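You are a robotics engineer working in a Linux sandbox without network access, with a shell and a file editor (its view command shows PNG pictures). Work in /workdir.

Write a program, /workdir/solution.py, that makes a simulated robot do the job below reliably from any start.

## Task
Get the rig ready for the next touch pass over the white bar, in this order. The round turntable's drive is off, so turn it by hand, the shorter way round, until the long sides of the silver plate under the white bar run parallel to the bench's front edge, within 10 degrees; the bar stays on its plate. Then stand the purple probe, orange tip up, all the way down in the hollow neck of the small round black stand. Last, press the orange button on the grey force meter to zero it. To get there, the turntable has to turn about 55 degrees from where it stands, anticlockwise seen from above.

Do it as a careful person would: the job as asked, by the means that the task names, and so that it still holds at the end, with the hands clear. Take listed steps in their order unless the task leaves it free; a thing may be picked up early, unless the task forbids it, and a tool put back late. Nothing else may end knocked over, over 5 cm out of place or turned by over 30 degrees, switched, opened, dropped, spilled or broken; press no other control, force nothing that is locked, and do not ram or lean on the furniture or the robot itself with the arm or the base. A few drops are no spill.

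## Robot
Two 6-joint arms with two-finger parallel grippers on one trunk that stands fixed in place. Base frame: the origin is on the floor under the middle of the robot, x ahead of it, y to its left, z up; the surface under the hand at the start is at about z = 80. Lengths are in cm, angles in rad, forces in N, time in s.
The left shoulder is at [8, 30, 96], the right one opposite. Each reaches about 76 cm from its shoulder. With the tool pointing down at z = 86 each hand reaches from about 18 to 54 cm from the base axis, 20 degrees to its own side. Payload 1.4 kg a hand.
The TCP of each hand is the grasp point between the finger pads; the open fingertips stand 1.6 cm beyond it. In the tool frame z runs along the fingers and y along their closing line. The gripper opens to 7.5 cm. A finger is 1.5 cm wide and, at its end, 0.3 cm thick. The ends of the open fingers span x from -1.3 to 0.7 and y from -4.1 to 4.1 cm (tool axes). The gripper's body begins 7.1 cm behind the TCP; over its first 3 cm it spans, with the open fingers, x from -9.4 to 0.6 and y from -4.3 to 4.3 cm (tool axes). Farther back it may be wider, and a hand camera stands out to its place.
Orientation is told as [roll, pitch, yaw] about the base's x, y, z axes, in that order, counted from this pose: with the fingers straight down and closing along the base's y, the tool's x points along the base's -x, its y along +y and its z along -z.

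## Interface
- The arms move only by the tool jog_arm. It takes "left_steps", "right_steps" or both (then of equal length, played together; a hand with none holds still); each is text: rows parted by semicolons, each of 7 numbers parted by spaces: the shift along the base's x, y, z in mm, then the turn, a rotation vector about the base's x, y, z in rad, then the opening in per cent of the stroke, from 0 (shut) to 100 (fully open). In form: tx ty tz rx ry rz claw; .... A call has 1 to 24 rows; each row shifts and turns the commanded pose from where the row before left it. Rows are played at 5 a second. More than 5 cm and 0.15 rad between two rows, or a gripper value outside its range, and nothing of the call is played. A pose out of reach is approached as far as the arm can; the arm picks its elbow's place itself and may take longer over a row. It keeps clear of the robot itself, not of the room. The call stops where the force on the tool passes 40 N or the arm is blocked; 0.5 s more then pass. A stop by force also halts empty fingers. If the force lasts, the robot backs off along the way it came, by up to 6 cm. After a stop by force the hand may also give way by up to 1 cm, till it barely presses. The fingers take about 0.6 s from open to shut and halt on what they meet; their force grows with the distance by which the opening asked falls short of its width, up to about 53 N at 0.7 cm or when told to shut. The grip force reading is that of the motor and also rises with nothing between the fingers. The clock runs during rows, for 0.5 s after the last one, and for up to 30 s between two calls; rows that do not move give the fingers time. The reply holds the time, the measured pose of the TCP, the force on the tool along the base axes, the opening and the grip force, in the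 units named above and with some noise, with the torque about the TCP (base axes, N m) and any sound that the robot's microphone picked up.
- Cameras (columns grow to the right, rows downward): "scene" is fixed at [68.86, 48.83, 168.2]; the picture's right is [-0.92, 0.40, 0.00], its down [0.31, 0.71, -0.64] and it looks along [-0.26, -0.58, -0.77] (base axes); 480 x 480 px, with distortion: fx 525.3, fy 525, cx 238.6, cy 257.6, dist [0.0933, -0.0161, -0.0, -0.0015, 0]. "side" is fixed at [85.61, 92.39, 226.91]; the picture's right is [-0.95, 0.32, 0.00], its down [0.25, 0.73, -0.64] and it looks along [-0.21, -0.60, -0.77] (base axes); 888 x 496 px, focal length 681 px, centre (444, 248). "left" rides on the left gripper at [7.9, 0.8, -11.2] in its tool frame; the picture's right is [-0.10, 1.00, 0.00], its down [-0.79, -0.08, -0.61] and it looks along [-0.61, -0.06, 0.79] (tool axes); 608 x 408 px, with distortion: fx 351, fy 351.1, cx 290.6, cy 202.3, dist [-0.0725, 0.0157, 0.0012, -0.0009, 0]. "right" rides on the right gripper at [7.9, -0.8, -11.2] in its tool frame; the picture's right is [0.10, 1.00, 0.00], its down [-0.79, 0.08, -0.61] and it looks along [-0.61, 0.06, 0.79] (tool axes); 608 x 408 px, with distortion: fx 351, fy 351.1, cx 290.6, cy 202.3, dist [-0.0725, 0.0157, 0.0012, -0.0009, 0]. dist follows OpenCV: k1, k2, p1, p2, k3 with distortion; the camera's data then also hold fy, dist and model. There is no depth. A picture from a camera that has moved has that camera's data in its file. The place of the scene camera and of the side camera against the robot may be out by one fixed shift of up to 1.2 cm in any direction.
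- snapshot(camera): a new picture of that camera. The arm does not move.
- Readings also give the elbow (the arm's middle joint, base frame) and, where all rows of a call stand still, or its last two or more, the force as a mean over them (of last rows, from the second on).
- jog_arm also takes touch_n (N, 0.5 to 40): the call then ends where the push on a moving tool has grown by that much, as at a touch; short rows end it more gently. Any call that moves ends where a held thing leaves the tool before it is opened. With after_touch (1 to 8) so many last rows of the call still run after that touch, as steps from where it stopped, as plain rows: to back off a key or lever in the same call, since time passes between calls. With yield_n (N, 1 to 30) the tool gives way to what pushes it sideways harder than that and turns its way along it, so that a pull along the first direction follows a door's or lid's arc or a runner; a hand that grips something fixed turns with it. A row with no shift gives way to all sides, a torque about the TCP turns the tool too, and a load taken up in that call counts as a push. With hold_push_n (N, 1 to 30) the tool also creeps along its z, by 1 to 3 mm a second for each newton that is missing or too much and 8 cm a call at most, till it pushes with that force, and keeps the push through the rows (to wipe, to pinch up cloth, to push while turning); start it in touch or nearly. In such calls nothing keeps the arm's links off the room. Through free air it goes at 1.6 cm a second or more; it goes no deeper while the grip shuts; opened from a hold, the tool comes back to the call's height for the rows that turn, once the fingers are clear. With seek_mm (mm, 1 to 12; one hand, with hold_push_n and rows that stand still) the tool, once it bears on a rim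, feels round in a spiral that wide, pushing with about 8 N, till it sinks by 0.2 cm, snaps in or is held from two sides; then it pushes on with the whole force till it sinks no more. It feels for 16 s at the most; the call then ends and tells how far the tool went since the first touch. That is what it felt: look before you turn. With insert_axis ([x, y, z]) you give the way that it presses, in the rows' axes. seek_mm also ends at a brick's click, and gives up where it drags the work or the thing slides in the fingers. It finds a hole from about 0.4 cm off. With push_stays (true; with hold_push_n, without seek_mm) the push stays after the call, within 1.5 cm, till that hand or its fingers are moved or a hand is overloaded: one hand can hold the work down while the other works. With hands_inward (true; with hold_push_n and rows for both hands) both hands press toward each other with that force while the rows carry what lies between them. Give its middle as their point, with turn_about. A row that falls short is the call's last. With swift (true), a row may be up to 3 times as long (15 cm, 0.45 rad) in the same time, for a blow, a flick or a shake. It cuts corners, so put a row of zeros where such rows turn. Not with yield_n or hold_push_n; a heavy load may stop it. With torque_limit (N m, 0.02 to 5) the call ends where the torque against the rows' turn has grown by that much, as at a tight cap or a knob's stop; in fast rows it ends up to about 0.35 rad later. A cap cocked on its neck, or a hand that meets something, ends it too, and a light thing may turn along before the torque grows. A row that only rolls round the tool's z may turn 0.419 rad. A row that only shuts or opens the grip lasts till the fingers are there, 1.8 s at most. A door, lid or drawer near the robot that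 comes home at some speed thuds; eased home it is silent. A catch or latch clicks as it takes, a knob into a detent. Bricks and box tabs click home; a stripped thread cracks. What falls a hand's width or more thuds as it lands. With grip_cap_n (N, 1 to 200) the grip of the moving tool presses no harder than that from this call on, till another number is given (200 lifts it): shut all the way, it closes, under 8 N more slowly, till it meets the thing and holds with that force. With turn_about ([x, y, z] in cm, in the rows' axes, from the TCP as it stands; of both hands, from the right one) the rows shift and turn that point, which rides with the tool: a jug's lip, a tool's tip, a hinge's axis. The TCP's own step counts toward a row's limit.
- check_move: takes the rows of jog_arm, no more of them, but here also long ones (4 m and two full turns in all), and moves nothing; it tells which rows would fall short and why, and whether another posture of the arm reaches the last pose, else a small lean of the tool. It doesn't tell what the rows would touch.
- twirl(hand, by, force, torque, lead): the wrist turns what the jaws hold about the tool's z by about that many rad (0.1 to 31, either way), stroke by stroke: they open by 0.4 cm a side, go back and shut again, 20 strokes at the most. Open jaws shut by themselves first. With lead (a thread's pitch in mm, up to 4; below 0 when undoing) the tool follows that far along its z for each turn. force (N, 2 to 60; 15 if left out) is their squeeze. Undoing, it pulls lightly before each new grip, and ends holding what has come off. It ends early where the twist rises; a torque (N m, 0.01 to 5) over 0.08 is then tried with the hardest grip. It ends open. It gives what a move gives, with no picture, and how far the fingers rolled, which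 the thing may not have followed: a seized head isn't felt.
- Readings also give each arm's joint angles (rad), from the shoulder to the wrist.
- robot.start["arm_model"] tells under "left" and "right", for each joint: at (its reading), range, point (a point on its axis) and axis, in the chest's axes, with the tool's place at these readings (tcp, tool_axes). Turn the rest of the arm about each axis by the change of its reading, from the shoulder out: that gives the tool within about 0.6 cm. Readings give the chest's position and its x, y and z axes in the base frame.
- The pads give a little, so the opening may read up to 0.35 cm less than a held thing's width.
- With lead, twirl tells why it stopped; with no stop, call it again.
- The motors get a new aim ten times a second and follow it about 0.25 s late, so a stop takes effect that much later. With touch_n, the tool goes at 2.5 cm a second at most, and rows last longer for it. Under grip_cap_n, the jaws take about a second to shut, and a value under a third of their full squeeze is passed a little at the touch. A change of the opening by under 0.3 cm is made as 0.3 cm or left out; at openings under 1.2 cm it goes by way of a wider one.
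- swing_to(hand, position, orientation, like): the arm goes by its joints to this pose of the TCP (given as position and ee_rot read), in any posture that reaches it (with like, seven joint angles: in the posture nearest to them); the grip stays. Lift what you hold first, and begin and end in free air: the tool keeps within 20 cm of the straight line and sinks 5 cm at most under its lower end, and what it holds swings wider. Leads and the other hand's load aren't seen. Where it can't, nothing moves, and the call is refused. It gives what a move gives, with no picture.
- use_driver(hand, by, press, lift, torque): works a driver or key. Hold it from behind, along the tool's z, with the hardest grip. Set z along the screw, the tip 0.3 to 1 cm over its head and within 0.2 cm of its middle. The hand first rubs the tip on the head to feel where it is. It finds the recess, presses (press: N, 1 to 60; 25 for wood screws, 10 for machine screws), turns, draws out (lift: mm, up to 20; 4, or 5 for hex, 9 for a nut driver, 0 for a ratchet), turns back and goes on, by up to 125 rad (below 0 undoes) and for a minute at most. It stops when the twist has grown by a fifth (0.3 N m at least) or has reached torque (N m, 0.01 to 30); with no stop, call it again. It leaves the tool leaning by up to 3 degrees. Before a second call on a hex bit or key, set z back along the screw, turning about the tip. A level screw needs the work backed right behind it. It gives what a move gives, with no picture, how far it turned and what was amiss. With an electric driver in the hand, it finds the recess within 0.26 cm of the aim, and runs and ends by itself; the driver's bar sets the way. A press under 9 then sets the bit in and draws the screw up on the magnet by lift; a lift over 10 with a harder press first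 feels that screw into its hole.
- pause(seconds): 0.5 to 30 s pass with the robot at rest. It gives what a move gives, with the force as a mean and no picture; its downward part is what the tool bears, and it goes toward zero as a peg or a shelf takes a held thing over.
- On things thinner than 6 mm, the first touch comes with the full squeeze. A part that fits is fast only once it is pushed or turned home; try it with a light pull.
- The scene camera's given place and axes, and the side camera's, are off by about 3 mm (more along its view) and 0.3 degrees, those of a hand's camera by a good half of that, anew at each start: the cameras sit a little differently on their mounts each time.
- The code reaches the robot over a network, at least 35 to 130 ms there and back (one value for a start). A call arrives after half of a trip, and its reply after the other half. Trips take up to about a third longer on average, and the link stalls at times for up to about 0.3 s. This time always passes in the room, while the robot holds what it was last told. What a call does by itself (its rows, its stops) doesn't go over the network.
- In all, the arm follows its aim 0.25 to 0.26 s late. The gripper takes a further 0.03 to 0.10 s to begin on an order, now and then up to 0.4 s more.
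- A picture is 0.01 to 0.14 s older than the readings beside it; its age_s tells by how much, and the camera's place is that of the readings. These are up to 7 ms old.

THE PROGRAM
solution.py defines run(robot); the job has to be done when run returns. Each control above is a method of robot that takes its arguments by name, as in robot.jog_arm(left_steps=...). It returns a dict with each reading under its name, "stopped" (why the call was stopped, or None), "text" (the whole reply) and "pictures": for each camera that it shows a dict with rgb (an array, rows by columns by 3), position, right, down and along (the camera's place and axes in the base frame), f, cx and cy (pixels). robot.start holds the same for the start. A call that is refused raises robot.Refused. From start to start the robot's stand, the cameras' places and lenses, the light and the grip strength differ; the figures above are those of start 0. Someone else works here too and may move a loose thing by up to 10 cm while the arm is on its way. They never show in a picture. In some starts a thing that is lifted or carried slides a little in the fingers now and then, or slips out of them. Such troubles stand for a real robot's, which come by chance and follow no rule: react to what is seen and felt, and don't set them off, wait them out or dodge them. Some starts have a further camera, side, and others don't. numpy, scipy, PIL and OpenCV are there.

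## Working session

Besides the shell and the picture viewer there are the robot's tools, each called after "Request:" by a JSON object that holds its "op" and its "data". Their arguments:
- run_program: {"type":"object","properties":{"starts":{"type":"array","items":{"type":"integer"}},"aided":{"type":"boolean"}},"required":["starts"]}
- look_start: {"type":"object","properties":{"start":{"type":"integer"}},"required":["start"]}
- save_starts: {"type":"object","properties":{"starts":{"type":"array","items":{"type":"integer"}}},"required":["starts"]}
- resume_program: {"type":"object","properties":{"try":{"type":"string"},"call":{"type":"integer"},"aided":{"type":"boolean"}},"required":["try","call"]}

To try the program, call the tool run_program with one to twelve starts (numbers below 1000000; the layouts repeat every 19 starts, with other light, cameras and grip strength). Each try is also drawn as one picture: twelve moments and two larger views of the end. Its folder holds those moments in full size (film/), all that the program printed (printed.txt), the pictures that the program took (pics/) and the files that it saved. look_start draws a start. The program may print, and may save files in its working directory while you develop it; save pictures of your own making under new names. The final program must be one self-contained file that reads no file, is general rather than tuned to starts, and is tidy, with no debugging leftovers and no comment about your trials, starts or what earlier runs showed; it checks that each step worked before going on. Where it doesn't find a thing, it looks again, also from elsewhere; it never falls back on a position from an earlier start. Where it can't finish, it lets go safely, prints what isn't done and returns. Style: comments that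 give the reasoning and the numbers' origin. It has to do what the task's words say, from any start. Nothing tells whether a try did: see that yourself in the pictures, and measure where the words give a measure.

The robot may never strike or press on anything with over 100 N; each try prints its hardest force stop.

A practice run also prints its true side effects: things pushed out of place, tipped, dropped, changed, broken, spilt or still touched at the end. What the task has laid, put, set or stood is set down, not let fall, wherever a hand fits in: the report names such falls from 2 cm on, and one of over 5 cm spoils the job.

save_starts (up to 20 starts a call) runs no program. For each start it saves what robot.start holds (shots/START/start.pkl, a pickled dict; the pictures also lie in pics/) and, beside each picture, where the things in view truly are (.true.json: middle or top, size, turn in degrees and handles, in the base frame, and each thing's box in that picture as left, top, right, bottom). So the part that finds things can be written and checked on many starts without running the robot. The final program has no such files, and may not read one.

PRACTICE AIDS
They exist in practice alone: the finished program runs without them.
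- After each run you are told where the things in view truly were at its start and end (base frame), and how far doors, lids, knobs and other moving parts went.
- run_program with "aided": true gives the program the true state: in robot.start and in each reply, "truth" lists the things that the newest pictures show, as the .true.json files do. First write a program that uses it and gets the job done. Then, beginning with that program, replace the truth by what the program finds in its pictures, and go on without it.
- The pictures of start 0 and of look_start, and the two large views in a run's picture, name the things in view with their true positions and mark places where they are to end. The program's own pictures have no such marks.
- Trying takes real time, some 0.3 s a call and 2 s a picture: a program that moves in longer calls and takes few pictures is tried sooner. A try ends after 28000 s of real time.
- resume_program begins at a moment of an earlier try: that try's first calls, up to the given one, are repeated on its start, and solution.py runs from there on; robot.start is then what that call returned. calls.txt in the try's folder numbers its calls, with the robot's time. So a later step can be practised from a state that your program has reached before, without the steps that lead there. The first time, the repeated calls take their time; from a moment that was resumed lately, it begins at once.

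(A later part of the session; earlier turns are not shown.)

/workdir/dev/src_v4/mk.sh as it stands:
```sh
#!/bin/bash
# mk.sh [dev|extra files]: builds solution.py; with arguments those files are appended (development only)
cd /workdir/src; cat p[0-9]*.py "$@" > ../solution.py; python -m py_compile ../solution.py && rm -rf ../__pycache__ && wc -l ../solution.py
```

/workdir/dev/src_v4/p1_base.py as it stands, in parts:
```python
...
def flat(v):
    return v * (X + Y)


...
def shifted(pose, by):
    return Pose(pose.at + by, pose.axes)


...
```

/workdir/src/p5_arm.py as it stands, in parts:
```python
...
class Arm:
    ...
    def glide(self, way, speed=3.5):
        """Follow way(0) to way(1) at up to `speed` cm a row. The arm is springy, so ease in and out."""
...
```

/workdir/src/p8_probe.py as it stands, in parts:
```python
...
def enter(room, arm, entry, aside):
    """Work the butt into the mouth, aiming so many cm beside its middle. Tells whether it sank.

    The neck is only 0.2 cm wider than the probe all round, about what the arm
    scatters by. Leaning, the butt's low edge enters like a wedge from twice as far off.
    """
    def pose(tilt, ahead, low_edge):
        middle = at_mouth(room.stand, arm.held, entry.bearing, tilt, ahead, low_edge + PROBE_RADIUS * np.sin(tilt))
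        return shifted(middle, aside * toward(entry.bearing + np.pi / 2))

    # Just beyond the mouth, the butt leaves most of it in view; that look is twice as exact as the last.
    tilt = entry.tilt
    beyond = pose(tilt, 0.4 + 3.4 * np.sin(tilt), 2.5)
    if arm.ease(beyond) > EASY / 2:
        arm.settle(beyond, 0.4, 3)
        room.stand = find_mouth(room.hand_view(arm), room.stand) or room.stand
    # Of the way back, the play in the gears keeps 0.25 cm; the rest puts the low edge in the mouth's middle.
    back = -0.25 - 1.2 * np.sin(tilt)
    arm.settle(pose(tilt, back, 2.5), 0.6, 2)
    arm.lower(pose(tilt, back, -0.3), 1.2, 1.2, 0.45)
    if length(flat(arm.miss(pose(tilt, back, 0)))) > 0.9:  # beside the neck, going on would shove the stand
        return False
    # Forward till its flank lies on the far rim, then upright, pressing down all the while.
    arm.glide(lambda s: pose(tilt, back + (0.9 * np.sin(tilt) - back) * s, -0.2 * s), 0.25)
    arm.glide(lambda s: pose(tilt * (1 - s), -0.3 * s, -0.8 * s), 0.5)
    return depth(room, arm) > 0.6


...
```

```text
truly, at the end (base frame, cm): turntable middle [75.4, 10.0, 90.9], turned to 88.2 degrees (shut 0.0, open 90.0); touch probe middle [45.0, 0.2, 87.2], turned 119.0 degrees; probe stand well top [44.9, 0.2, 80.8], turned -89.0 degrees; tare button middle [62.5, -21.3, 85.2], slid to -0.0 (shut 0.0, open 0.4); minus jog button middle [59.2, 41.3, 85.6], slid to -0.0 (shut 0.0, open 0.4); sweep button middle [59.2, 45.7, 85.6], slid to -0.0 (shut 0.0, open 0.4); plus jog button middle [59.2, 37.3, 85.6], slid to -0.0 (shut 0.0, open 0.4); home button middle [59.2, 49.7, 85.6], slid to -0.0 (shut 0.0, open 0.4); 50 g test weight middle [59.0, -44.1, 82.2], turned -90.0 degrees; 20 g test weight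 middle [59.0, -41.3, 81.9], turned -90.0 degrees; 100 g test weight middle [59.0, -47.5, 82.6], turned -90.0 degrees; 200 g test weight middle [59.0, -51.5, 83.1], turned -90.0 degrees; go button middle [59.2, 53.7, 85.6], slid to -0.0 (shut 0.0, open 0.4); weight block middle [59.0, -46.9, 80.8], turned -90.0 degrees; unit dial middle [61.3, -30.3, 85.7], turned to -40.0 degrees (shut -40.0, open 40.0); speed dial middle [63.9, 47.3, 86.1], turned to 40.0 degrees (shut -40.0, open 40.0)
truly, parts that move: turntable turns from 0 (shut) to 90 (open) degrees: 35 at the start, 32.8 to 88.2 on the way, 88.2 at the end; tare button slides from 0 (shut) to 4 (open) mm: -0 at the start, -0 to 4 on the way, -0 at the end; log button slides from 0 (shut) to 4 (open) mm: -0 at the start, -0 to -0 on the way, -0 at the end; plus jog button slides from 0 (shut) to 4 (open) mm: -0 at the start, -0 to -0 on the way, -0 at the end; unit dial turns from -40 (shut) to 40 (open) degrees: -40 at the start, -40 to -40 on the way, -40 at the end; minus jog button slides from 0 (shut) to 4 (open) mm: -0 at the start, -0 to -0 on the way, -0 at the end; clear button slides from 0 (shut) to 4 (open) mm: -0 at the start, -0 to -0 on the way, -0 at the end; stop knob slides from 0 (shut) to 8 (open) mm: 0 at the start, 0 to 0 on the way, 0 at the end
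Done: plate parallel to the front edge, probe in its stand, meter zeroed.

start 504: the program ran to its end; ended at 128 s after 102 calls; force stops 0; side effects: none; picture: runs/038_start504/film.png
truly, at the start (base frame, cm): turntable middle [80.2, 4.7, 90.9], turned to 35.0 degrees (shut 0.0, open 90.0); touch probe middle [43.6, 15.0, 80.8], turned -90.0 degrees; probe stand well top [50.0, -5.0, 80.8], turned -90.0 degrees; tare button middle [67.5, -26.3, 85.2], slid to -0.0 (shut 0.0, open 0.4); rubber tip middle [37.1, 15.0, 80.8], turned -90.0 degrees; log button middle [63.7, -28.5, 85.2], slid to -0.0 (shut 0.0, open 0.4); plus jog button middle [64.2, 32.3, 85.6], slid to -0.0 (shut 0.0, open 0.4); minus jog button middle [64.2, 36.3, 85.6], slid to -0.0 (shut 0.0, open 0.4); sweep button middle [64.2, 40.7, 85.6], slid to -0.0 (shut 0.0, open 0.4); unit dial middle [66.3, -35.3, 85.7], turned to -40.0 degrees (shut -40.0, open 40.0); clear button middle [67.5, -30.7, 85.2], slid to -0.0 (shut 0.0, open 0.4); meter switch middle [66.3, -21.7, 85.7], turned to 60.0 degrees (shut 0.0, open 60.0); probe stand middle [50.0, -5.0, 82.7], turned -90.0 degrees; home button middle [64.2, 44.7, 85.6], slid to -0.0 (shut 0.0, open 0.4); stop knob middle [69.3, 29.9, 87.9], slid to 0.0 (shut 0.0, open 0.8); 20 g test weight middle [64.0, -46.3, 81.9], turned -90.0 degrees
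truly, at the end (base frame, cm): turntable middle [80.4, 5.0, 90.9], turned to 89.9 degrees (shut 0.0, open 90.0); touch probe middle [49.7, -3.8, 87.2], turned -10.0 degrees; probe stand well top [49.7, -3.8, 80.8], turned -92.0 degrees; tare button middle [67.5, -26.3, 85.2], slid to -0.0 (shut 0.0, open 0.4); home button middle [64.2, 44.7, 85.6], slid to -0.0 (shut 0.0, open 0.4); sweep button middle [64.2, 40.7, 85.6], slid to -0.0 (shut 0.0, open 0.4); go button middle [64.2, 48.7, 85.6], slid to -0.0 (shut 0.0, open 0.4); minus jog button middle [64.2, 36.3, 85.6], slid to -0.0 (shut 0.0, open 0.4); plus jog button middle [64.2, 32.3, 85.6], slid to -0.0 (shut 0.0, open 0.4); 20 g test weight middle [64.0, -46.3, 81.9], turned -90.0 degrees; 50 g test weight middle [64.0, -49.1, 82.2], turned -90.0 degrees; 100 g test weight middle [64.0, -52.5, 82.6], turned -90.0 degrees; unit dial middle [66.3, -35.3, 85.7], turned to -40.0 degrees (shut -40.0, open 40.0); log button middle [63.7, -28.5, 85.2], slid to -0.0 (shut 0.0, open 0.4); weight block middle [64.0, -51.9, 80.8], turned -90.0 degrees; 200 g test weight middle [64.0, -56.5, 83.1], turned -90.0 degrees
truly, parts that move: turntable turns from 0 (shut) to 90 (open) degrees: 35 at the start, 33 to 89.9 on the way, 89.9 at the end; tare button slides from 0 (shut) to 4 (open) mm: -0 at the start, -0 to 4 on the way, -0 at the end; log button slides from 0 (shut) to 4 (open) mm: -0 at the start, -0 to -0 on the way, -0 at the end; plus jog button slides from 0 (shut) to 4 (open) mm: -0 at the start, -0 to -0 on the way, -0 at the end; minus jog button slides from 0 (shut) to 4 (open) mm: -0 at the start, -0 to -0 on the way, -0 at the end; sweep button slides from 0 (shut) to 4 (open) mm: -0 at the start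, -0 to -0 on the way, -0 at the end; unit dial turns from -40 (shut) to 40 (open) degrees: -40 at the start, -40 to -40 on the way, -40 at the end; clear button slides from 0 (shut) to 4 (open) mm: -0 at the start, -0 to -0 on the way, -0 at the end
Done: plate parallel to the front edge, probe in its stand, meter zeroed.

start 505: the program ran to its end; ended at 139 s after 103 calls; force stops 0; side effects: none; picture: runs/038_start505/film.png
truly, at the start (base frame, cm): turntable middle [75.2, 4.7, 90.9], turned to 35.0 degrees (shut 0.0, open 90.0); touch probe middle [38.6, 15.0, 80.8], turned -90.0 degrees; probe stand well top [45.0, -5.0, 80.8], turned -90.0 degrees; tare button middle [62.5, -26.3, 85.2], slid to -0.0 (shut 0.0, open 0.4); rubber tip middle [32.1, 15.0, 80.8], turned -90.0 degrees; log button middle [58.7, -28.5, 85.2], slid to -0.0 (shut 0.0, open 0.4); plus jog button middle [59.2, 32.3, 85.6], slid to -0.0 (shut 0.0, open 0.4); minus jog button middle [59.2, 36.3, 85.6], slid to -0.0 (shut 0.0, open 0.4); unit dial middle [61.3, -35.3, 85.7], turned to -40.0 degrees (shut -40.0, open 40.0); sweep button middle [59.2, 40.7, 85.6], slid to -0.0 (shut 0.0, open 0.4); clear button middle [62.5, -30.7, 85.2], slid to -0.0 (shut 0.0, open 0.4); meter switch middle [61.3, -21.7, 85.7], turned to 60.0 degrees (shut 0.0, open 60.0); stop knob middle [64.3, 29.9, 87.9], slid to 0.0 (shut 0.0, open 0.8); home button middle [59.2, 44.7, 85.6], slid to -0.0 (shut 0.0, open 0.4); 20 g test weight middle [59.0, -46.3, 81.9], turned -90.0 degrees; probe stand middle [45.0, -5.0, 82.7], turned -90.0 degrees
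truly, at the end (base frame, cm): turntable middle [75.4, 5.0, 90.9], turned to 90.4 degrees (shut 0.0, open 90.0); touch probe middle [45.1, -5.0, 87.2], turned -165.0 degrees; probe stand well top [45.0, -5.0, 80.8], turned -90.0 degrees; tare button middle [62.5, -26.3, 85.2], slid to -0.0 (shut 0.0, open 0.4); home button middle [59.2, 44.7, 85.6], slid to -0.0 (shut 0.0, open 0.4); sweep button middle [59.2, 40.7, 85.6], slid to -0.0 (shut 0.0, open 0.4); go button middle [59.2, 48.7, 85.6], slid to -0.0 (shut 0.0, open 0.4); minus jog button middle [59.2, 36.3, 85.6], slid to -0.0 (shut 0.0, open 0.4); 20 g test weight middle [59.0, -46.3, 81.9], turned -90.0 degrees; 50 g test weight middle [59.0, -49.1, 82.2], turned -90.0 degrees; plus jog button middle [59.2, 32.3, 85.6], slid to -0.0 (shut 0.0, open 0.4); unit dial middle [61.3, -35.3, 85.7], turned to -40.0 degrees (shut -40.0, open 40.0); 100 g test weight middle [59.0, -52.5, 82.6], turned -90.0 degrees; log button middle [58.7, -28.5, 85.2], slid to -0.0 (shut 0.0, open 0.4); weight block middle [59.0, -51.9, 80.8], turned -90.0 degrees; 200 g test weight middle [59.0, -56.5, 83.1], turned -90.0 degrees
truly, parts that move: turntable turns from 0 (shut) to 90 (open) degrees: 35 at the start, 33.2 to 90.4 on the way, 90.4 at the end; tare button slides from 0 (shut) to 4 (open) mm: -0 at the start, -0 to 4 on the way, -0 at the end; log button slides from 0 (shut) to 4 (open) mm: -0 at the start, -0 to -0 on the way, -0 at the end; plus jog button slides from 0 (shut) to 4 (open) mm: -0 at the start, -0 to -0 on the way, -0 at the end; minus jog button slides from 0 (shut) to 4 (open) mm: -0 at the start, -0 to -0 on the way, -0 at the end; unit dial turns from -40 (shut) to 40 (open) degrees: -40 at the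 start, -40 to -40 on the way, -40 at the end; sweep button slides from 0 (shut) to 4 (open) mm: -0 at the start, -0 to -0 on the way, -0 at the end; clear button slides from 0 (shut) to 4 (open) mm: -0 at the start, -0 to -0 on the way, -0 at the end
Done: plate parallel to the front edge, probe in its stand, meter zeroed.

start 506: the program ran to its end; ended at 151 s after 104 calls; force stops 0; side effects: none; picture: runs/038_start506/film.png
truly, at the start (base frame, cm): turntable middle [80.2, 4.7, 90.9], turned to 35.0 degrees (shut 0.0, open 90.0); touch probe middle [43.6, 15.0, 80.8], turned -90.0 degrees; probe stand well top [50.0, -5.0, 80.8], turned -90.0 degrees; tare button middle [67.5, -26.3, 85.2], slid to -0.0 (shut 0.0, open 0.4); rubber tip middle [37.1, 15.0, 80.8], turned -90.0 degrees; log button middle [63.7, -28.5, 85.2], slid to -0.0 (shut 0.0, open 0.4); plus jog button middle [64.2, 32.3, 85.6], slid to -0.0 (shut 0.0, open 0.4); minus jog button middle [64.2, 36.3, 85.6], slid to -0.0 (shut 0.0, open 0.4); sweep button middle [64.2, 40.7, 85.6], slid to -0.0 (shut 0.0, open 0.4); unit dial middle [66.3, -35.3, 85.7], turned to -40.0 degrees (shut -40.0, open 40.0); probe stand middle [50.0, -5.0, 82.7], turned -90.0 degrees; meter switch middle [66.3, -21.7, 85.7], turned to 60.0 degrees (shut 0.0, open 60.0); clear button middle [67.5, -30.7, 85.2], slid to -0.0 (shut 0.0, open 0.4); home button middle [64.2, 44.7, 85.6], slid to -0.0 (shut 0.0, open 0.4); stop knob middle [69.3, 29.9, 87.9], slid to 0.0 (shut 0.0, open 0.8); 20 g test weight middle [64.0, -46.3, 81.9], turned -90.0 degrees
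truly, at the end (base frame, cm): turntable middle [80.4, 5.0, 90.9], turned to 89.4 degrees (shut 0.0, open 90.0); touch probe middle [50.2, -4.2, 87.2], turned 167.0 degrees; probe stand well top [50.2, -4.4, 80.8], turned -82.0 degrees; tare button middle [67.5, -26.3, 85.2], slid to -0.0 (shut 0.0, open 0.4); home button middle [64.2, 44.7, 85.6], slid to -0.0 (shut 0.0, open 0.4); sweep button middle [64.2, 40.7, 85.6], slid to -0.0 (shut 0.0, open 0.4); go button middle [64.2, 48.7, 85.6], slid to -0.0 (shut 0.0, open 0.4); minus jog button middle [64.2, 36.3, 85.6], slid to -0.0 (shut 0.0, open 0.4); 20 g test weight middle [64.0, -46.3, 81.9], turned -90.0 degrees; 50 g test weight middle [64.0, -49.1, 82.2], turned -90.0 degrees; plus jog button middle [64.2, 32.3, 85.6], slid to -0.0 (shut 0.0, open 0.4); 100 g test weight middle [64.0, -52.5, 82.6], turned -90.0 degrees; unit dial middle [66.3, -35.3, 85.7], turned to -40.0 degrees (shut -40.0, open 40.0); log button middle [63.7, -28.5, 85.2], slid to -0.0 (shut 0.0, open 0.4); weight block middle [64.0, -51.9, 80.8], turned -90.0 degrees; 200 g test weight middle [64.0, -56.5, 83.1], turned -90.0 degrees
truly, parts that move: turntable turns from 0 (shut) to 90 (open) degrees: 35 at the start, 34.6 to 89.6 on the way, 89.4 at the end; tare button slides from 0 (shut) to 4 (open) mm: -0 at the start, -0 to 4 on the way, -0 at the end; log button slides from 0 (shut) to 4 (open) mm: -0 at the start, -0 to -0 on the way, -0 at the end; plus jog button slides from 0 (shut) to 4 (open) mm: -0 at the start, -0 to -0 on the way, -0 at the end; minus jog button slides from 0 (shut) to 4 (open) mm: -0 at the start, -0 to -0 on the way, -0 at the end; sweep button slides from 0 (shut) to 4 (open) mm: -0 at the start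, -0 to -0 on the way, -0 at the end; unit dial turns from -40 (shut) to 40 (open) degrees: -40 at the start, -40 to -40 on the way, -40 at the end; meter switch turns from 0 (shut) to 60 (open) degrees: 60 at the start, 60 to 60 on the way, 60 at the end
Done: plate parallel to the front edge, probe in its stand, meter zeroed.

start 507: the program ran to its end; ended at 141 s after 108 calls; force stops 0; side effects: none; picture: runs/038_start507/film.png
truly, at the start (base frame, cm): turntable middle [75.2, 4.7, 90.9], turned to 35.0 degrees (shut 0.0, open 90.0); touch probe middle [38.6, 15.0, 80.8], turned -90.0 degrees; probe stand well top [45.0, -5.0, 80.8], turned -90.0 degrees; tare button middle [62.5, -26.3, 85.2], slid to -0.0 (shut 0.0, open 0.4); rubber tip middle [32.1, 15.0, 80.8], turned -90.0 degrees; log button middle [58.7, -28.5, 85.2], slid to -0.0 (shut 0.0, open 0.4); plus jog button middle [59.2, 32.3, 85.6], slid to -0.0 (shut 0.0, open 0.4); minus jog button middle [59.2, 36.3, 85.6], slid to -0.0 (shut 0.0, open 0.4); sweep button middle [59.2, 40.7, 85.6], slid to -0.0 (shut 0.0, open 0.4); unit dial middle [61.3, -35.3, 85.7], turned to -40.0 degrees (shut -40.0, open 40.0); clear button middle [62.5, -30.7, 85.2], slid to -0.0 (shut 0.0, open 0.4); meter switch middle [61.3, -21.7, 85.7], turned to 60.0 degrees (shut 0.0, open 60.0); home button middle [59.2, 44.7, 85.6], slid to -0.0 (shut 0.0, open 0.4); stop knob middle [64.3, 29.9, 87.9], slid to 0.0 (shut 0.0, open 0.8); 20 g test weight middle [59.0, -46.3, 81.9], turned -90.0 degrees; probe stand middle [45.0, -5.0, 82.7], turned -90.0 degrees
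truly, at the end (base frame, cm): turntable middle [75.4, 5.0, 90.9], turned to 93.0 degrees (shut 0.0, open 90.0); touch probe middle [45.2, -5.7, 87.2], turned -168.0 degrees; probe stand well top [45.2, -5.8, 80.8], turned -90.0 degrees; tare button middle [62.5, -26.3, 85.2], slid to -0.0 (shut 0.0, open 0.4); home button middle [59.2, 44.7, 85.6], slid to -0.0 (shut 0.0, open 0.4); sweep button middle [59.2, 40.7, 85.6], slid to -0.0 (shut 0.0, open 0.4); go button middle [59.2, 48.7, 85.6], slid to -0.0 (shut 0.0, open 0.4); minus jog button middle [59.2, 36.3, 85.6], slid to -0.0 (shut 0.0, open 0.4); 20 g test weight middle [59.0, -46.3, 81.9], turned -90.0 degrees; 50 g test weight middle [59.0, -49.1, 82.2], turned -90.0 degrees; plus jog button middle [59.2, 32.3, 85.6], slid to -0.0 (shut 0.0, open 0.4); unit dial middle [61.3, -35.3, 85.7], turned to -40.0 degrees (shut -40.0, open 40.0); 100 g test weight middle [59.0, -52.5, 82.6], turned -90.0 degrees; log button middle [58.7, -28.5, 85.2], slid to -0.0 (shut 0.0, open 0.4); weight block middle [59.0, -51.9, 80.8], turned -90.0 degrees; 200 g test weight middle [59.0, -56.5, 83.1], turned -90.0 degrees
truly, parts that move: turntable turns from 0 (shut) to 90 (open) degrees: 35 at the start, 33.1 to 93 on the way, 93 at the end; tare button slides from 0 (shut) to 4 (open) mm: -0 at the start, -0 to 4 on the way, -0 at the end; log button slides from 0 (shut) to 4 (open) mm: -0 at the start, -0 to -0 on the way, -0 at the end; plus jog button slides from 0 (shut) to 4 (open) mm: -0 at the start, -0 to -0 on the way, -0 at the end; minus jog button slides from 0 (shut) to 4 (open) mm: -0 at the start, -0 to -0 on the way, -0 at the end; sweep button slides from 0 (shut) to 4 (open) mm: -0 at the start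, -0 to -0 on the way, -0 at the end; unit dial turns from -40 (shut) to 40 (open) degrees: -40 at the start, -40 to -40 on the way, -40 at the end; clear button slides from 0 (shut) to 4 (open) mm: -0 at the start, -0 to -0 on the way, -0 at the end
Done: plate parallel to the front edge, probe in its stand, meter zeroed.

start 508: the program ran to its end; ended at 168 s after 129 calls; force stops 0; side effects: none; picture: runs/038_start508/film.png
truly, at the start (base frame, cm): turntable middle [75.2, 4.7, 90.9], turned to 35.0 degrees (shut 0.0, open 90.0); touch probe middle [38.6, 15.0, 80.8], turned -90.0 degrees; probe stand well top [45.0, -5.0, 80.8], turned -90.0 degrees; tare button middle [62.5, -26.3, 85.2], slid to -0.0 (shut 0.0, open 0.4); rubber tip middle [32.1, 15.0, 80.8], turned -90.0 degrees; log button middle [58.7, -28.5, 85.2], slid to -0.0 (shut 0.0, open 0.4); plus jog button middle [59.2, 32.3, 85.6], slid to -0.0 (shut 0.0, open 0.4); minus jog button middle [59.2, 36.3, 85.6], slid to -0.0 (shut 0.0, open 0.4); unit dial middle [61.3, -35.3, 85.7], turned to -40.0 degrees (shut -40.0, open 40.0); clear button middle [62.5, -30.7, 85.2], slid to -0.0 (shut 0.0, open 0.4); meter switch middle [61.3, -21.7, 85.7], turned to 60.0 degrees (shut 0.0, open 60.0); stop knob middle [64.3, 29.9, 87.9], slid to 0.0 (shut 0.0, open 0.8); 20 g test weight middle [59.0, -46.3, 81.9], turned -90.0 degrees; go button middle [59.2, 48.7, 85.6], slid to -0.0 (shut 0.0, open 0.4); probe stand middle [45.0, -5.0, 82.7], turned -90.0 degrees; 50 g test weight middle [59.0, -49.1, 82.2], turned -90.0 degrees
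truly, at the end (base frame, cm): turntable middle [75.4, 5.0, 90.9], turned to 92.0 degrees (shut 0.0, open 90.0); touch probe middle [44.4, -7.1, 87.2], turned -108.0 degrees; probe stand well top [44.4, -7.1, 80.8], turned -91.0 degrees; tare button middle [62.5, -26.3, 85.2], slid to -0.0 (shut 0.0, open 0.4); minus jog button middle [59.2, 36.3, 85.6], slid to -0.0 (shut 0.0, open 0.4); 20 g test weight middle [59.0, -46.3, 81.9], turned -90.0 degrees; plus jog button middle [59.2, 32.3, 85.6], slid to -0.0 (shut 0.0, open 0.4); 50 g test weight middle [59.0, -49.1, 82.2], turned -90.0 degrees; unit dial middle [61.3, -35.3, 85.7], turned to -40.0 degrees (shut -40.0, open 40.0); 100 g test weight middle [59.0, -52.5, 82.6], turned -90.0 degrees; log button middle [58.7, -28.5, 85.2], slid to -0.0 (shut 0.0, open 0.4); weight block middle [59.0, -51.9, 80.8], turned -90.0 degrees; 200 g test weight middle [59.0, -56.5, 83.1], turned -90.0 degrees; clear button middle [62.5, -30.7, 85.2], slid to -0.0 (shut 0.0, open 0.4); stop knob middle [64.3, 29.9, 87.9], slid to 0.0 (shut 0.0, open 0.8); 500 g test weight middle [58.5, -65.0, 83.1], turned -90.0 degrees
truly, parts that move: turntable turns from 0 (shut) to 90 (open) degrees: 35 at the start, 32 to 92 on the way, 92 at the end; tare button slides from 0 (shut) to 4 (open) mm: -0 at the start, -0 to 4 on the way, -0 at the end; log button slides from 0 (shut) to 4 (open) mm: -0 at the start, -0 to -0 on the way, -0 at the end; plus jog button slides from 0 (shut) to 4 (open) mm: -0 at the start, -0 to -0 on the way, -0 at the end; minus jog button slides from 0 (shut) to 4 (open) mm: -0 at the start, -0 to -0 on the way, -0 at the end; unit dial turns from -40 (shut) to 40 (open) degrees: -40 at the start, -40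 to -40 on the way, -40 at the end; clear button slides from 0 (shut) to 4 (open) mm: -0 at the start, -0 to -0 on the way, -0 at the end; meter switch turns from 0 (shut) to 60 (open) degrees: 60 at the start, 60 to 60 on the way, 60 at the end
Done: plate parallel to the front edge, probe in its stand, meter zeroed.

start 509: the program ran to its end; ended at 134 s after 107 calls; force stops 0; side effects: none; picture: runs/038_start509/film.png
truly, at the start (base frame, cm): turntable middle [75.2, 4.7, 90.9], turned to 35.0 degrees (shut 0.0, open 90.0); touch probe middle [38.6, 15.0, 80.8], turned -90.0 degrees; probe stand well top [45.0, -5.0, 80.8], turned -90.0 degrees; tare button middle [62.5, -26.3, 85.2], slid to -0.0 (shut 0.0, open 0.4); rubber tip middle [32.1, 15.0, 80.8], turned -90.0 degrees; log button middle [58.7, -28.5, 85.2], slid to -0.0 (shut 0.0, open 0.4); plus jog button middle [59.2, 32.3, 85.6], slid to -0.0 (shut 0.0, open 0.4); minus jog button middle [59.2, 36.3, 85.6], slid to -0.0 (shut 0.0, open 0.4); unit dial middle [61.3, -35.3, 85.7], turned to -40.0 degrees (shut -40.0, open 40.0); sweep button middle [59.2, 40.7, 85.6], slid to -0.0 (shut 0.0, open 0.4); clear button middle [62.5, -30.7, 85.2], slid to -0.0 (shut 0.0, open 0.4); meter switch middle [61.3, -21.7, 85.7], turned to 60.0 degrees (shut 0.0, open 60.0); stop knob middle [64.3, 29.9, 87.9], slid to 0.0 (shut 0.0, open 0.8); home button middle [59.2, 44.7, 85.6], slid to -0.0 (shut 0.0, open 0.4); 20 g test weight middle [59.0, -46.3, 81.9], turned -90.0 degrees; probe stand middle [45.0, -5.0, 82.7], turned -90.0 degrees
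truly, at the end (base frame, cm): turntable middle [75.4, 5.0, 90.9], turned to 92.1 degrees (shut 0.0, open 90.0); touch probe middle [44.9, -5.2, 87.2], turned -172.0 degrees; probe stand well top [44.8, -5.3, 80.8], turned -90.0 degrees; tare button middle [62.5, -26.3, 85.2], slid to -0.0 (shut 0.0, open 0.4); sweep button middle [59.2, 40.7, 85.6], slid to -0.0 (shut 0.0, open 0.4); home button middle [59.2, 44.7, 85.6], slid to -0.0 (shut 0.0, open 0.4); go button middle [59.2, 48.7, 85.6], slid to -0.0 (shut 0.0, open 0.4); minus jog button middle [59.2, 36.3, 85.6], slid to -0.0 (shut 0.0, open 0.4); 20 g test weight middle [59.0, -46.3, 81.9], turned -90.0 degrees; plus jog button middle [59.2, 32.3, 85.6], slid to -0.0 (shut 0.0, open 0.4); 50 g test weight middle [59.0, -49.1, 82.2], turned -90.0 degrees; unit dial middle [61.3, -35.3, 85.7], turned to -40.0 degrees (shut -40.0, open 40.0); 100 g test weight middle [59.0, -52.5, 82.6], turned -90.0 degrees; log button middle [58.7, -28.5, 85.2], slid to -0.0 (shut 0.0, open 0.4); weight block middle [59.0, -51.9, 80.8], turned -90.0 degrees; 200 g test weight middle [59.0, -56.5, 83.1], turned -90.0 degrees
truly, parts that move: turntable turns from 0 (shut) to 90 (open) degrees: 35 at the start, 32.4 to 92.1 on the way, 92.1 at the end; tare button slides from 0 (shut) to 4 (open) mm: -0 at the start, -0 to 4 on the way, -0 at the end; log button slides from 0 (shut) to 4 (open) mm: -0 at the start, -0 to -0 on the way, -0 at the end; plus jog button slides from 0 (shut) to 4 (open) mm: -0 at the start, -0 to -0 on the way, -0 at the end; minus jog button slides from 0 (shut) to 4 (open) mm: -0 at the start, -0 to -0 on the way, -0 at the end; unit dial turns from -40 (shut) to 40 (open) degrees: -40 at the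 start, -40 to -40 on the way, -40 at the end; sweep button slides from 0 (shut) to 4 (open) mm: -0 at the start, -0 to -0 on the way, -0 at the end; clear button slides from 0 (shut) to 4 (open) mm: -0 at the start, -0 to -0 on the way, -0 at the end
Done: plate parallel to the front edge, probe in its stand, meter zeroed.

start 510: the program ran to its end; ended at 140 s after 106 calls; force stops 0; side effects: none; picture: runs/038_start510/film.png
truly, at the start (base frame, cm): turntable middle [75.2, 4.7, 90.9], turned to 35.0 degrees (shut 0.0, open 90.0); touch probe middle [38.6, 15.0, 80.8], turned -90.0 degrees; probe stand well top [45.0, -5.0, 80.8], turned -90.0 degrees; tare button middle [62.5, -26.3, 85.2], slid to -0.0 (shut 0.0, open 0.4); rubber tip middle [32.1, 15.0, 80.8], turned -90.0 degrees; log button middle [58.7, -28.5, 85.2], slid to -0.0 (shut 0.0, open 0.4); plus jog button middle [59.2, 32.3, 85.6], slid to -0.0 (shut 0.0, open 0.4); minus jog button middle [59.2, 36.3, 85.6], slid to -0.0 (shut 0.0, open 0.4); unit dial middle [61.3, -35.3, 85.7], turned to -40.0 degrees (shut -40.0, open 40.0); sweep button middle [59.2, 40.7, 85.6], slid to -0.0 (shut 0.0, open 0.4); clear button middle [62.5, -30.7, 85.2], slid to -0.0 (shut 0.0, open 0.4); meter switch middle [61.3, -21.7, 85.7], turned to 60.0 degrees (shut 0.0, open 60.0); stop knob middle [64.3, 29.9, 87.9], slid to 0.0 (shut 0.0, open 0.8); home button middle [59.2, 44.7, 85.6], slid to -0.0 (shut 0.0, open 0.4); 20 g test weight middle [59.0, -46.3, 81.9], turned -90.0 degrees; probe stand middle [45.0, -5.0, 82.7], turned -90.0 degrees
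truly, at the end (base frame, cm): turntable middle [75.4, 5.0, 90.9], turned to 92.0 degrees (shut 0.0, open 90.0); touch probe middle [45.3, -5.6, 87.2], turned -173.0 degrees; probe stand well top [45.2, -5.7, 80.8], turned -88.0 degrees; tare button middle [62.5, -26.3, 85.2], slid to -0.0 (shut 0.0, open 0.4); home button middle [59.2, 44.7, 85.6], slid to -0.0 (shut 0.0, open 0.4); sweep button middle [59.2, 40.7, 85.6], slid to -0.0 (shut 0.0, open 0.4); go button middle [59.2, 48.7, 85.6], slid to -0.0 (shut 0.0, open 0.4); minus jog button middle [59.2, 36.3, 85.6], slid to -0.0 (shut 0.0, open 0.4); 20 g test weight middle [59.0, -46.3, 81.9], turned -90.0 degrees; plus jog button middle [59.2, 32.3, 85.6], slid to -0.0 (shut 0.0, open 0.4); 50 g test weight middle [59.0, -49.1, 82.2], turned -90.0 degrees; unit dial middle [61.3, -35.3, 85.7], turned to -40.0 degrees (shut -40.0, open 40.0); 100 g test weight middle [59.0, -52.5, 82.6], turned -90.0 degrees; log button middle [58.7, -28.5, 85.2], slid to -0.0 (shut 0.0, open 0.4); weight block middle [59.0, -51.9, 80.8], turned -90.0 degrees; 200 g test weight middle [59.0, -56.5, 83.1], turned -90.0 degrees
truly, parts that move: turntable turns from 0 (shut) to 90 (open) degrees: 35 at the start, 32.1 to 92 on the way, 92 at the end; tare button slides from 0 (shut) to 4 (open) mm: -0 at the start, -0 to 4 on the way, -0 at the end; log button slides from 0 (shut) to 4 (open) mm: -0 at the start, -0 to -0 on the way, -0 at the end; plus jog button slides from 0 (shut) to 4 (open) mm: -0 at the start, -0 to -0 on the way, -0 at the end; minus jog button slides from 0 (shut) to 4 (open) mm: -0 at the start, -0 to -0 on the way, -0 at the end; unit dial turns from -40 (shut) to 40 (open) degrees: -40 at the start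, -40 to -40 on the way, -40 at the end; sweep button slides from 0 (shut) to 4 (open) mm: -0 at the start, -0 to -0 on the way, -0 at the end; clear button slides from 0 (shut) to 4 (open) mm: -0 at the start, -0 to -0 on the way, -0 at the end
Done: plate parallel to the front edge, probe in its stand, meter zeroed.

start 511: the program ran to its end; ended at 132 s after 105 calls; force stops 0; side effects: none; picture: runs/038_start511/film.png
truly, at the start (base frame, cm): turntable middle [75.2, 4.7, 90.9], turned to 35.0 degrees (shut 0.0, open 90.0); touch probe middle [38.6, 15.0, 80.8], turned -90.0 degrees; probe stand well top [45.0, -5.0, 80.8], turned -90.0 degrees; tare button middle [62.5, -26.3, 85.2], slid to -0.0 (shut 0.0, open 0.4); rubber tip middle [32.1, 15.0, 80.8], turned -90.0 degrees; log button middle [58.7, -28.5, 85.2], slid to -0.0 (shut 0.0, open 0.4); plus jog button middle [59.2, 32.3, 85.6], slid to -0.0 (shut 0.0, open 0.4); minus jog button middle [59.2, 36.3, 85.6], slid to -0.0 (shut 0.0, open 0.4); unit dial middle [61.3, -35.3, 85.7], turned to -40.0 degrees (shut -40.0, open 40.0); sweep button middle [59.2, 40.7, 85.6], slid to -0.0 (shut 0.0, open 0.4); clear button middle [62.5, -30.7, 85.2], slid to -0.0 (shut 0.0, open 0.4); meter switch middle [61.3, -21.7, 85.7], turned to 60.0 degrees (shut 0.0, open 60.0); stop knob middle [64.3, 29.9, 87.9], slid to 0.0 (shut 0.0, open 0.8); home button middle [59.2, 44.7, 85.6], slid to -0.0 (shut 0.0, open 0.4); 20 g test weight middle [59.0, -46.3, 81.9], turned -90.0 degrees; probe stand middle [45.0, -5.0, 82.7], turned -90.0 degrees
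truly, at the end (base frame, cm): turntable middle [75.4, 5.0, 90.9], turned to 92.6 degrees (shut 0.0, open 90.0); touch probe middle [44.8, -5.5, 87.2], turned -171.0 degrees; probe stand well top [44.8, -5.7, 80.8], turned -89.0 degrees; tare button middle [62.5, -26.3, 85.2], slid to -0.0 (shut 0.0, open 0.4); home button middle [59.2, 44.7, 85.6], slid to -0.0 (shut 0.0, open 0.4); sweep button middle [59.2, 40.7, 85.6], slid to -0.0 (shut 0.0, open 0.4); go button middle [59.2, 48.7, 85.6], slid to -0.0 (shut 0.0, open 0.4); minus jog button middle [59.2, 36.3, 85.6], slid to -0.0 (shut 0.0, open 0.4); 20 g test weight middle [59.0, -46.3, 81.9], turned -90.0 degrees; 50 g test weight middle [59.0, -49.1, 82.2], turned -90.0 degrees; plus jog button middle [59.2, 32.3, 85.6], slid to -0.0 (shut 0.0, open 0.4); unit dial middle [61.3, -35.3, 85.7], turned to -40.0 degrees (shut -40.0, open 40.0); 100 g test weight middle [59.0, -52.5, 82.6], turned -90.0 degrees; log button middle [58.7, -28.5, 85.2], slid to -0.0 (shut 0.0, open 0.4); weight block middle [59.0, -51.9, 80.8], turned -90.0 degrees; 200 g test weight middle [59.0, -56.5, 83.1], turned -90.0 degrees
truly, parts that move: turntable turns from 0 (shut) to 90 (open) degrees: 35 at the start, 31.5 to 92.7 on the way, 92.6 at the end; tare button slides from 0 (shut) to 4 (open) mm: -0 at the start, -0 to 4 on the way, -0 at the end; log button slides from 0 (shut) to 4 (open) mm: -0 at the start, -0 to -0 on the way, -0 at the end; plus jog button slides from 0 (shut) to 4 (open) mm: -0 at the start, -0 to -0 on the way, -0 at the end; minus jog button slides from 0 (shut) to 4 (open) mm: -0 at the start, -0 to -0 on the way, -0 at the end; unit dial turns from -40 (shut) to 40 (open) degrees: -40 at the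 start, -40 to -40 on the way, -40 at the end; sweep button slides from 0 (shut) to 4 (open) mm: -0 at the start, -0 to -0 on the way, -0 at the end; clear button slides from 0 (shut) to 4 (open) mm: -0 at the start, -0 to -0 on the way, -0 at the end
Done: plate parallel to the front edge, probe in its stand, meter zeroed.
```

```bash
cd /workdir; cp -r src dev/src_v5; python dev/u20.py 038 | cut -c1-200; awk '/approach_stand.travel/{p=1} /release.grip/{p=0} p' runs/038_start508/log.txt | grep -v "held_probe" | cut -c1-130
```

```text
038_start500 - probe  stand picks l slips 0 stops 0 entries 1 None ['seated_probe'] slide 0.3 drags 1 press 1
038_start501 side probe  stand picks r slips 0 stops 0 entries 1 None ['stand', 'mouth', 'seated_probe'] slide 0.2 drags 1 press 1
038_start502 - probe  stand picks r slips 0 stops 0 entries 1 None ['seated_probe'] slide 0.8 drags 1 press 1
038_start503 - probe  stand picks l slips 0 stops 0 entries 1 None ['seated_probe'] slide 0.2 drags 1 press 1
038_start504 - probe  stand picks l slips 0 stops 0 entries 1 None ['seated_probe'] slide 1.2 drags 1 press 1
038_start505 side probe  stand picks r slips 0 stops 0 entries 1 None ['turned_table', 'seated_probe'] slide 0.3 drags 1 press 1
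038_start506 side probe  stand picks r slips 0 stops 0 entries 0 None ['stand', 'seated_probe'] slide 0.7 drags 1 press 1
038_start507 - probe  stand picks r slips 0 stops 0 entries 1 None ['seated_probe'] slide 0.8 drags 1 press 1
038_start508 side probe  stand picks rr slips 1 stops 0 entries 1 None ['stand', 'seated_probe'] slide 0.8 drags 1 press 1
038_start509 - probe  stand picks r slips 0 stops 0 entries 1 None ['seated_probe'] slide 0.4 drags 1 press 1
038_start510 - probe  stand picks r slips 0 stops 0 entries 1 None ['seated_probe'] slide 0.8 drags 1 press 1
038_start511 - probe  stand picks r slips 0 stops 0 entries 1 None ['seated_probe'] slide 0.7 drags 1 press 1
 52 t76 r approach_stand.travel n19 d[ -0.99 -19.81  11.49] -> [40.13  0.93 92.49] w0.0 HEARD thud STOP stopped in row 11 (right h
    find_stand 053_scene: [45.26 -5.27 79.99] z[ 0. -0.  1.] x0.0 [65/72 32/72] 6.7s
    find_lying_probe 053_scene: [40.63  6.1  80.72] z[-1.   -0.05 -0.  ] x-177.1 [51/61] 0.0s
 54 t82 r pick_up.travel       n11 d[-15.23   3.99  -4.13] -> [24.94  5.49 88.54] w0.0
 55 t84 r pick_up.grip         n4  d[0. 0. 0.] -> [24.89  5.47 88.55] w4.0
    find_lying_probe 056_right: [42.82  4.67 81.11] z[-1.   -0.02  0.  ] x79.7 [61/61 61/61] 0.3s
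    learn r off [-1.1 -2.8 -0. ] -> [42.82  4.68 81.12]
 57 t86 r pick_up.settle       n7  d[ 7.6  -0.84 -4.24] -> [32.47  4.45 85.1 ] w4.0
 58 t87 r pick_up.settle       n1  d[ 0.04 -0.02 -0.78] -> [32.52  4.57 84.3 ] w4.0
    find_lying_probe 059_right: [42.42  5.06 80.58] z[-1.   -0.01  0.01] x-3.9 [59/61 59/61] 0.2s
    learn r off [-1.6 -3.5 -0.1] -> [42.53  5.26 80.85]
 60 t89 r pick_up.settle       n3  d[ 2.24  0.4  -1.15] -> [34.68  4.79 82.93] w4.0
 61 t90 r pick_up.settle       n1  d[0.18 0.41 0.31] -> [34.98  5.3  83.25] w4.0
 62 t90 r pick_up.lower        n1  d[-0.13 -0.11 -0.5 ] -> [35.06  5.4  83.12] w4.0
 63 t91 r pick_up.lower        n1  d[-0.21 -0.21 -0.5 ] -> [34.86  5.16 82.63] w4.0
 64 t92 r pick_up.lower        n1  d[-0.01  0.03 -0.5 ] -> [34.78  5.18 82.06] w4.0
 65 t93 r pick_up.lower        n1  d[ 0.07  0.02 -0.5 ] -> [34.86  5.21 81.78] w4.0
 66 t94 r pick_up.lower        n1  d[-0.01 -0.02 -0.5 ] -> [34.86  5.22 81.77] w4.0
 67 t94 r pick_up.relax        n1  d[0.01 0.02 0.36] -> [34.87  5.22 81.78] w4.0
 68 t96 r pick_up.grip         n4  d[0. 0. 0.] -> [34.87  5.25 81.73] w1.4
 69 t97 r rise.relax           n1  d[0.01 0.02 0.36] -> [34.89  5.24 81.74] w1.4
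 70 t98 r pick_up.rise         n4  d[0.   0.   3.99] -> [34.41  4.63 84.24] w1.4
 71 t99 r pick_up.rise         n2  d[0.  0.  1.5] -> [34.39  4.59 85.62] w1.4
 73 t104 r approach_stand.travel n19 d[  3.54 -10.79  11.76] -> [37.87 -6.24 96.7 ] w1.4
    find_stand 074_right: [44.99 -6.71 78.64] z[0.05 0.07 1.  ] x-0.1 [137/169 137/169] 1.6s
    learn r off [-5.1 -0.7 -1.2] -> [45.2  -5.03 79.96]
    find_stand 074_right: [45.2  -5.03 79.95] z[0. 0. 1.] x-0.0 [137/169 137/169] 1.8s
    learn r off [-5.2 -0.5 -1.2] -> [45.19 -4.95 80.02]
 75 t109 r enter.settle         n7  d[ 6.98  5.71 -2.29] -> [43.94 -0.28 96.21] w1.4
 76 t110 r enter.settle         n1  d[ 0.05  0.12 -0.82] -> [44.25 -0.06 95.93] w1.4
 77 t111 r enter.settle         n1  d[-0.24 -0.02 -0.54] -> [43.99  0.03 95.06] w1.4
    find_mouth 078_right: [45.33 -4.8  79.83] z[0. 0. 1.] x0.1 [40/47 20/45] 0.3s
 79 t113 r enter.settle         n3  d[ 0.77 -2.96  0.29] -> [44.92 -2.84 94.87] w1.4
 80 t114 r enter.lower          n1  d[-0.19 -0.11 -0.45] -> [44.52 -3.01 93.86] w1.4
 81 t115 r enter.lower          n1  d[ 0.31  0.09 -0.45] -> [44.63 -2.96 93.82] w1.4
 82 t116 r enter.lower          n1  d[ 0.17  0.04 -0.45] -> [44.88 -2.92 93.82] w1.4
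 83 t116 r enter.lower          n1  d[-0.16 -0.03 -0.45] -> [44.85 -2.96 93.33] w1.4
 84 t117 r enter.lower          n1  d[-0.15  0.01 -0.45] -> [44.79 -2.96 92.78] w1.4
 85 t118 r enter.lower          n1  d[-0.09 -0.   -0.45] -> [44.86 -2.85 92.67] w1.4
 86 t119 r enter.lower          n1  d[-0.2  -0.16 -0.45] -> [44.76 -2.59 92.25] w1.4
 87 t120 r enter.lower          n1  d[-0.14 -0.55 -0.44] -> [44.68 -2.74 91.94] w1.4
 88 t120 r enter.lower          n1  d[-0.13 -0.46 -0.44] -> [44.61 -2.88 91.9 ] w1.4
 89 t121 r enter.lower          n1  d[-0.14 -0.44 -0.44] -> [44.57 -3.07 91.87] w1.4
 90 t122 r enter.lower          n1  d[-0.15 -0.35 -0.44] -> [44.54 -3.19 91.85] w1.4
 91 t124 r stand_probe.enter    n8  d[-0.21  1.23 -0.24] -> [44.44 -2.93 91.85] w1.4
 92 t127 r stand_probe.enter    n12 d[ 1.31 -3.67 -0.43] -> [44.68 -7.51 89.39] w1.4
 93 t128 r stand_probe.seat     n1  d[ 0.07  0.11 -0.48] -> [44.69 -7.53 88.82] w1.4
    find_neck 094_right: [44.67 -6.24 79.41] z[0. 0. 1.] x0.1 [26/31 1/29] 0.0s
 95 t130 r seat.lower           n2  d[ 0.35 -0.8  -0.65] -> [44.81 -8.06 88.26] w1.4
 96 t130 r seat.lower           n1  d[ 0.15 -0.21 -0.69] -> [44.86 -8.11 88.2 ] w1.4
 97 t131 r seat.lower           n1  d[ 0.1  -0.24 -0.69] -> [44.89 -8.2  88.16] w1.4
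 98 t132 r release.relax        n1  d[-0.11  0.22  0.9 ] -> [44.87 -8.18 88.18] w1.4
```

```bash
cd /workdir; cat > dev/u27.py <<'E'
import sys,re,glob,numpy as np
np.set_printoptions(precision=1,suppress=True,linewidth=170,floatmode='fixed')
A=lambda s:np.array(s.split(),float)
for f in sorted(g for k in sys.argv[1].split(',') for g in glob.glob('/workdir/runs/%s_*/log.txt'%k)):
    rows=[]; st=[]
    for l in open(f):
        m=re.search(r' ([lr]) (\S+) +cmd\[(.*?)\] est\[(.*?)\] true\[(.*?)\]',l)
        if m: rows.append((m[2],A(m[3]),A(m[4]),A(m[5]),m[1]))
        m=re.search(r'st \[(.*?), (.*?)\]',l)
        if m: st.append((float(m[1]),float(m[2])))
    for i,r in enumerate(rows):
        if r[0]=='stand_probe.seat' and rows[i-1][0]=='stand_probe.enter':
            low=[x for x in rows[:i-2][::-1]]; k=0
            while k<len(low) and low[k][0]=='enter.lower': k+=1
            low=low[:k][::-1]; touch=[x for x in low if x[2][2]<.3]
            sl=[x for x in rows[i+1:i+7] if x[0]=='seat.lower']
            print(f.split('/')[-2][-7:],r[4],'vain',sum(x[1][:2] for x in touch[1:])+np.zeros(2),'drag: low',(low[-1][2]-low[-1][3])[:2],'fwd',(rows[i-2][2]-rows[i-2][3])[:2],'up',(rows[i-1][2]-rows[i-1][3])[:2],'seatcmd',sum(x[1][:2] for x in sl)+np.zeros(2),'total %.1f'%np.hypot(*np.subtract(st[-1],st[0])))
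E
python dev/u27.py 028,031,035,036,037
```

```text
Traceback (most recent call last):
  File "/workdir/dev/u27.py", line 17, in <module>
    print(f.split('/')[-2][-7:],r[4],'vain',sum(x[1][:2] for x in touch[1:])+np.zeros(2),'drag: low',(low[-1][2]-low[-1][3])[:2],'fwd',(rows[i-2][2]-rows[i-2][3])[:2],'up',(rows[i-1][2]-rows[i-1][3])[:2],'seatcmd',sum(x[1][:2] for x in sl)+np.zeros(2),'total %.1f'%np.hypot(*np.subtract(st[-1],st[0])))
                                                                                                      ~~~^^^^
IndexError: list index out of range
```

```bash
cd /workdir; sed -i "s/if r\[0\]=='stand_probe.seat' and rows\[i-1\]\[0\]=='stand_probe.enter':/if r[0]=='stand_probe.seat' and rows[i-1][0]=='stand_probe.enter' and rows[i-3][0]=='enter.lower':/" dev/u27.py; python dev/u27.py 028,031,035,036,037; cat src/x/e8.py
```

```text
start18 r vain [-1.0 -0.4] drag: low [-0.2  0.1] fwd [-0.1  0.2] up [-0.0 -0.2] seatcmd [-1.2  0.4] total 1.0
start19 r vain [-1.2  0.8] drag: low [-0.4 -0.1] fwd [-0.1 -0.1] up [-0.5  0.1] seatcmd [-1.3 -0.9] total 1.0
start20 l vain [-0.9  0.2] drag: low [-0.4 -0.1] fwd [-0.2  0.0] up [-0.7 -0.1] seatcmd [-1.6 -0.6] total 0.6
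start21 r vain [-0.6  0.5] drag: low [-0.3 -0.2] fwd [-0.2  0.1] up [-0.4 -0.1] seatcmd [-1.0 -0.7] total 0.3
start22 r vain [-0.7 -0.9] drag: low [-0.4  0.2] fwd [0.0 0.1] up [ 0.1 -0.3] seatcmd [-0.9  0.6] total 0.6
start23 r vain [-1.2 -0.2] drag: low [-0.4  0.0] fwd [-0.1  0.2] up [-0.6 -0.3] seatcmd [-1.1  0.6] total 1.4
start24 l vain [-0.9 -0.5] drag: low [-0.3  0.2] fwd [-0.1 -0.0] up [-0.5  0.2] seatcmd [-0.3  0.4] total 0.0
start25 r vain [-2.2  0.5] drag: low [-0.2 -0.2] fwd [-0.1  0.1] up [-1.1  0.2] seatcmd [ 0.0 -0.7] total 1.0
tart106 r vain [-0.9 -0.1] drag: low [-0.4  0.0] fwd [-0.2  0.1] up [-0.3 -0.0] seatcmd [-0.9 -0.3] total 0.4
tart131 r vain [-1.9  0.1] drag: low [-0.2 -0.1] fwd [0.0 0.1] up [-1.0  0.1] seatcmd [-0.8 -0.3] total 1.5
tart134 l vain [-0.5  0.3] drag: low [-0.4  0.0] fwd [-0.3  0.1] up [-0.3 -0.4] seatcmd [-1.5 -0.4] total 0.3
tart100 l vain [-1.7 -0.1] drag: low [-0.3  0.1] fwd [-0.1 -0.2] up [-1.3 -0.1] seatcmd [-1.2  0.1] total 1.7
tart104 l vain [-0.4  0.1] drag: low [-0.4 -0.1] fwd [-0.0 -0.2] up [-0.3  0.1] seatcmd [-1.5 -0.2] total 0.2
tart131 r vain [-0.6 -1.4] drag: low [-0.4  0.5] fwd [-0.3  0.4] up [-0.3 -0.6] seatcmd [-1.4  1.2] total 1.3
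tart101 l vain [-0.3 -0.0] drag: low [-0.3 -0.0] fwd [-0.0 -0.0] up [-0.3  0.2] seatcmd [-1.1  0.3] total 0.6
tart102 r vain [-1.6  0.1] drag: low [-0.2 -0.2] fwd [-0.1  0.1] up [-0.7 -0.0] seatcmd [-0.7 -0.5] total 1.0
tart103 r vain [-0.3  0.2] drag: low [-0.5 -0.2] fwd [-0.1  0.0] up [-0.2  0.0] seatcmd [-1.5 -0.1] total 0.2
tart131 r vain [-0.8 -1.2] drag: low [-0.4  0.4] fwd [-0.1  0.0] up [-0.7 -0.3] seatcmd [0.0 0.0] total 1.6
tart131 r vain [-0.4 -1.1] drag: low [-0.5  0.2] fwd [-0.4  0.2] up [-0.3 -0.2] seatcmd [-0.2  0.4] total 1.6
def run(robot):
    room = Room(robot); room.table = locate_table(room); room.stand = room.locate("stand", find_stand, bench_spots(room), 28)
    out = []; arm = None
    for k in range(6):
        try:
            if arm is None or arm.held is None: arm, _, lay = pick_up(room)
            entry = approach_stand(room, arm); room.sunk_at = None
            ok = enter(room, arm, entry, 0); ok2 = ok and seat(room, arm, entry.bearing)
            out.append('%.0f/%.0f:%s' % (np.degrees(entry.bearing), np.degrees(entry.tilt), 'ok' if ok2 else 'NOSEAT' if ok else 'FAIL'))
            _say('RESULT', out[-1])
            arm.rise(depth(room, arm) + 4)
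        except Slipped: out.append('slip')
    print(arm.name, *out)
```

```bash
cd /workdir; python - <<'E'
def sub(f,a,b):
    s=open(f).read(); assert s.count(a)==1,(f,a,s.count(a)); open(f,'w').write(s.replace(a,b))
sub('src/p8_probe.py','''    arm.glide(lambda s: pose(tilt * (1 - s), -0.3 * s, -0.8 * s), 0.5)
''','''    strain = flat(arm.excess)  # left in the arm, it would drag the stand along
    arm.glide(lambda s: shifted(pose(tilt * (1 - s), -0.3 * s, -0.8 * s), -s * strain), 0.5)
    arm.excess = arm.excess - strain
''')
E
src/mk.sh harness.py x/e8.py
```

```text
1558 ../solution.py
```

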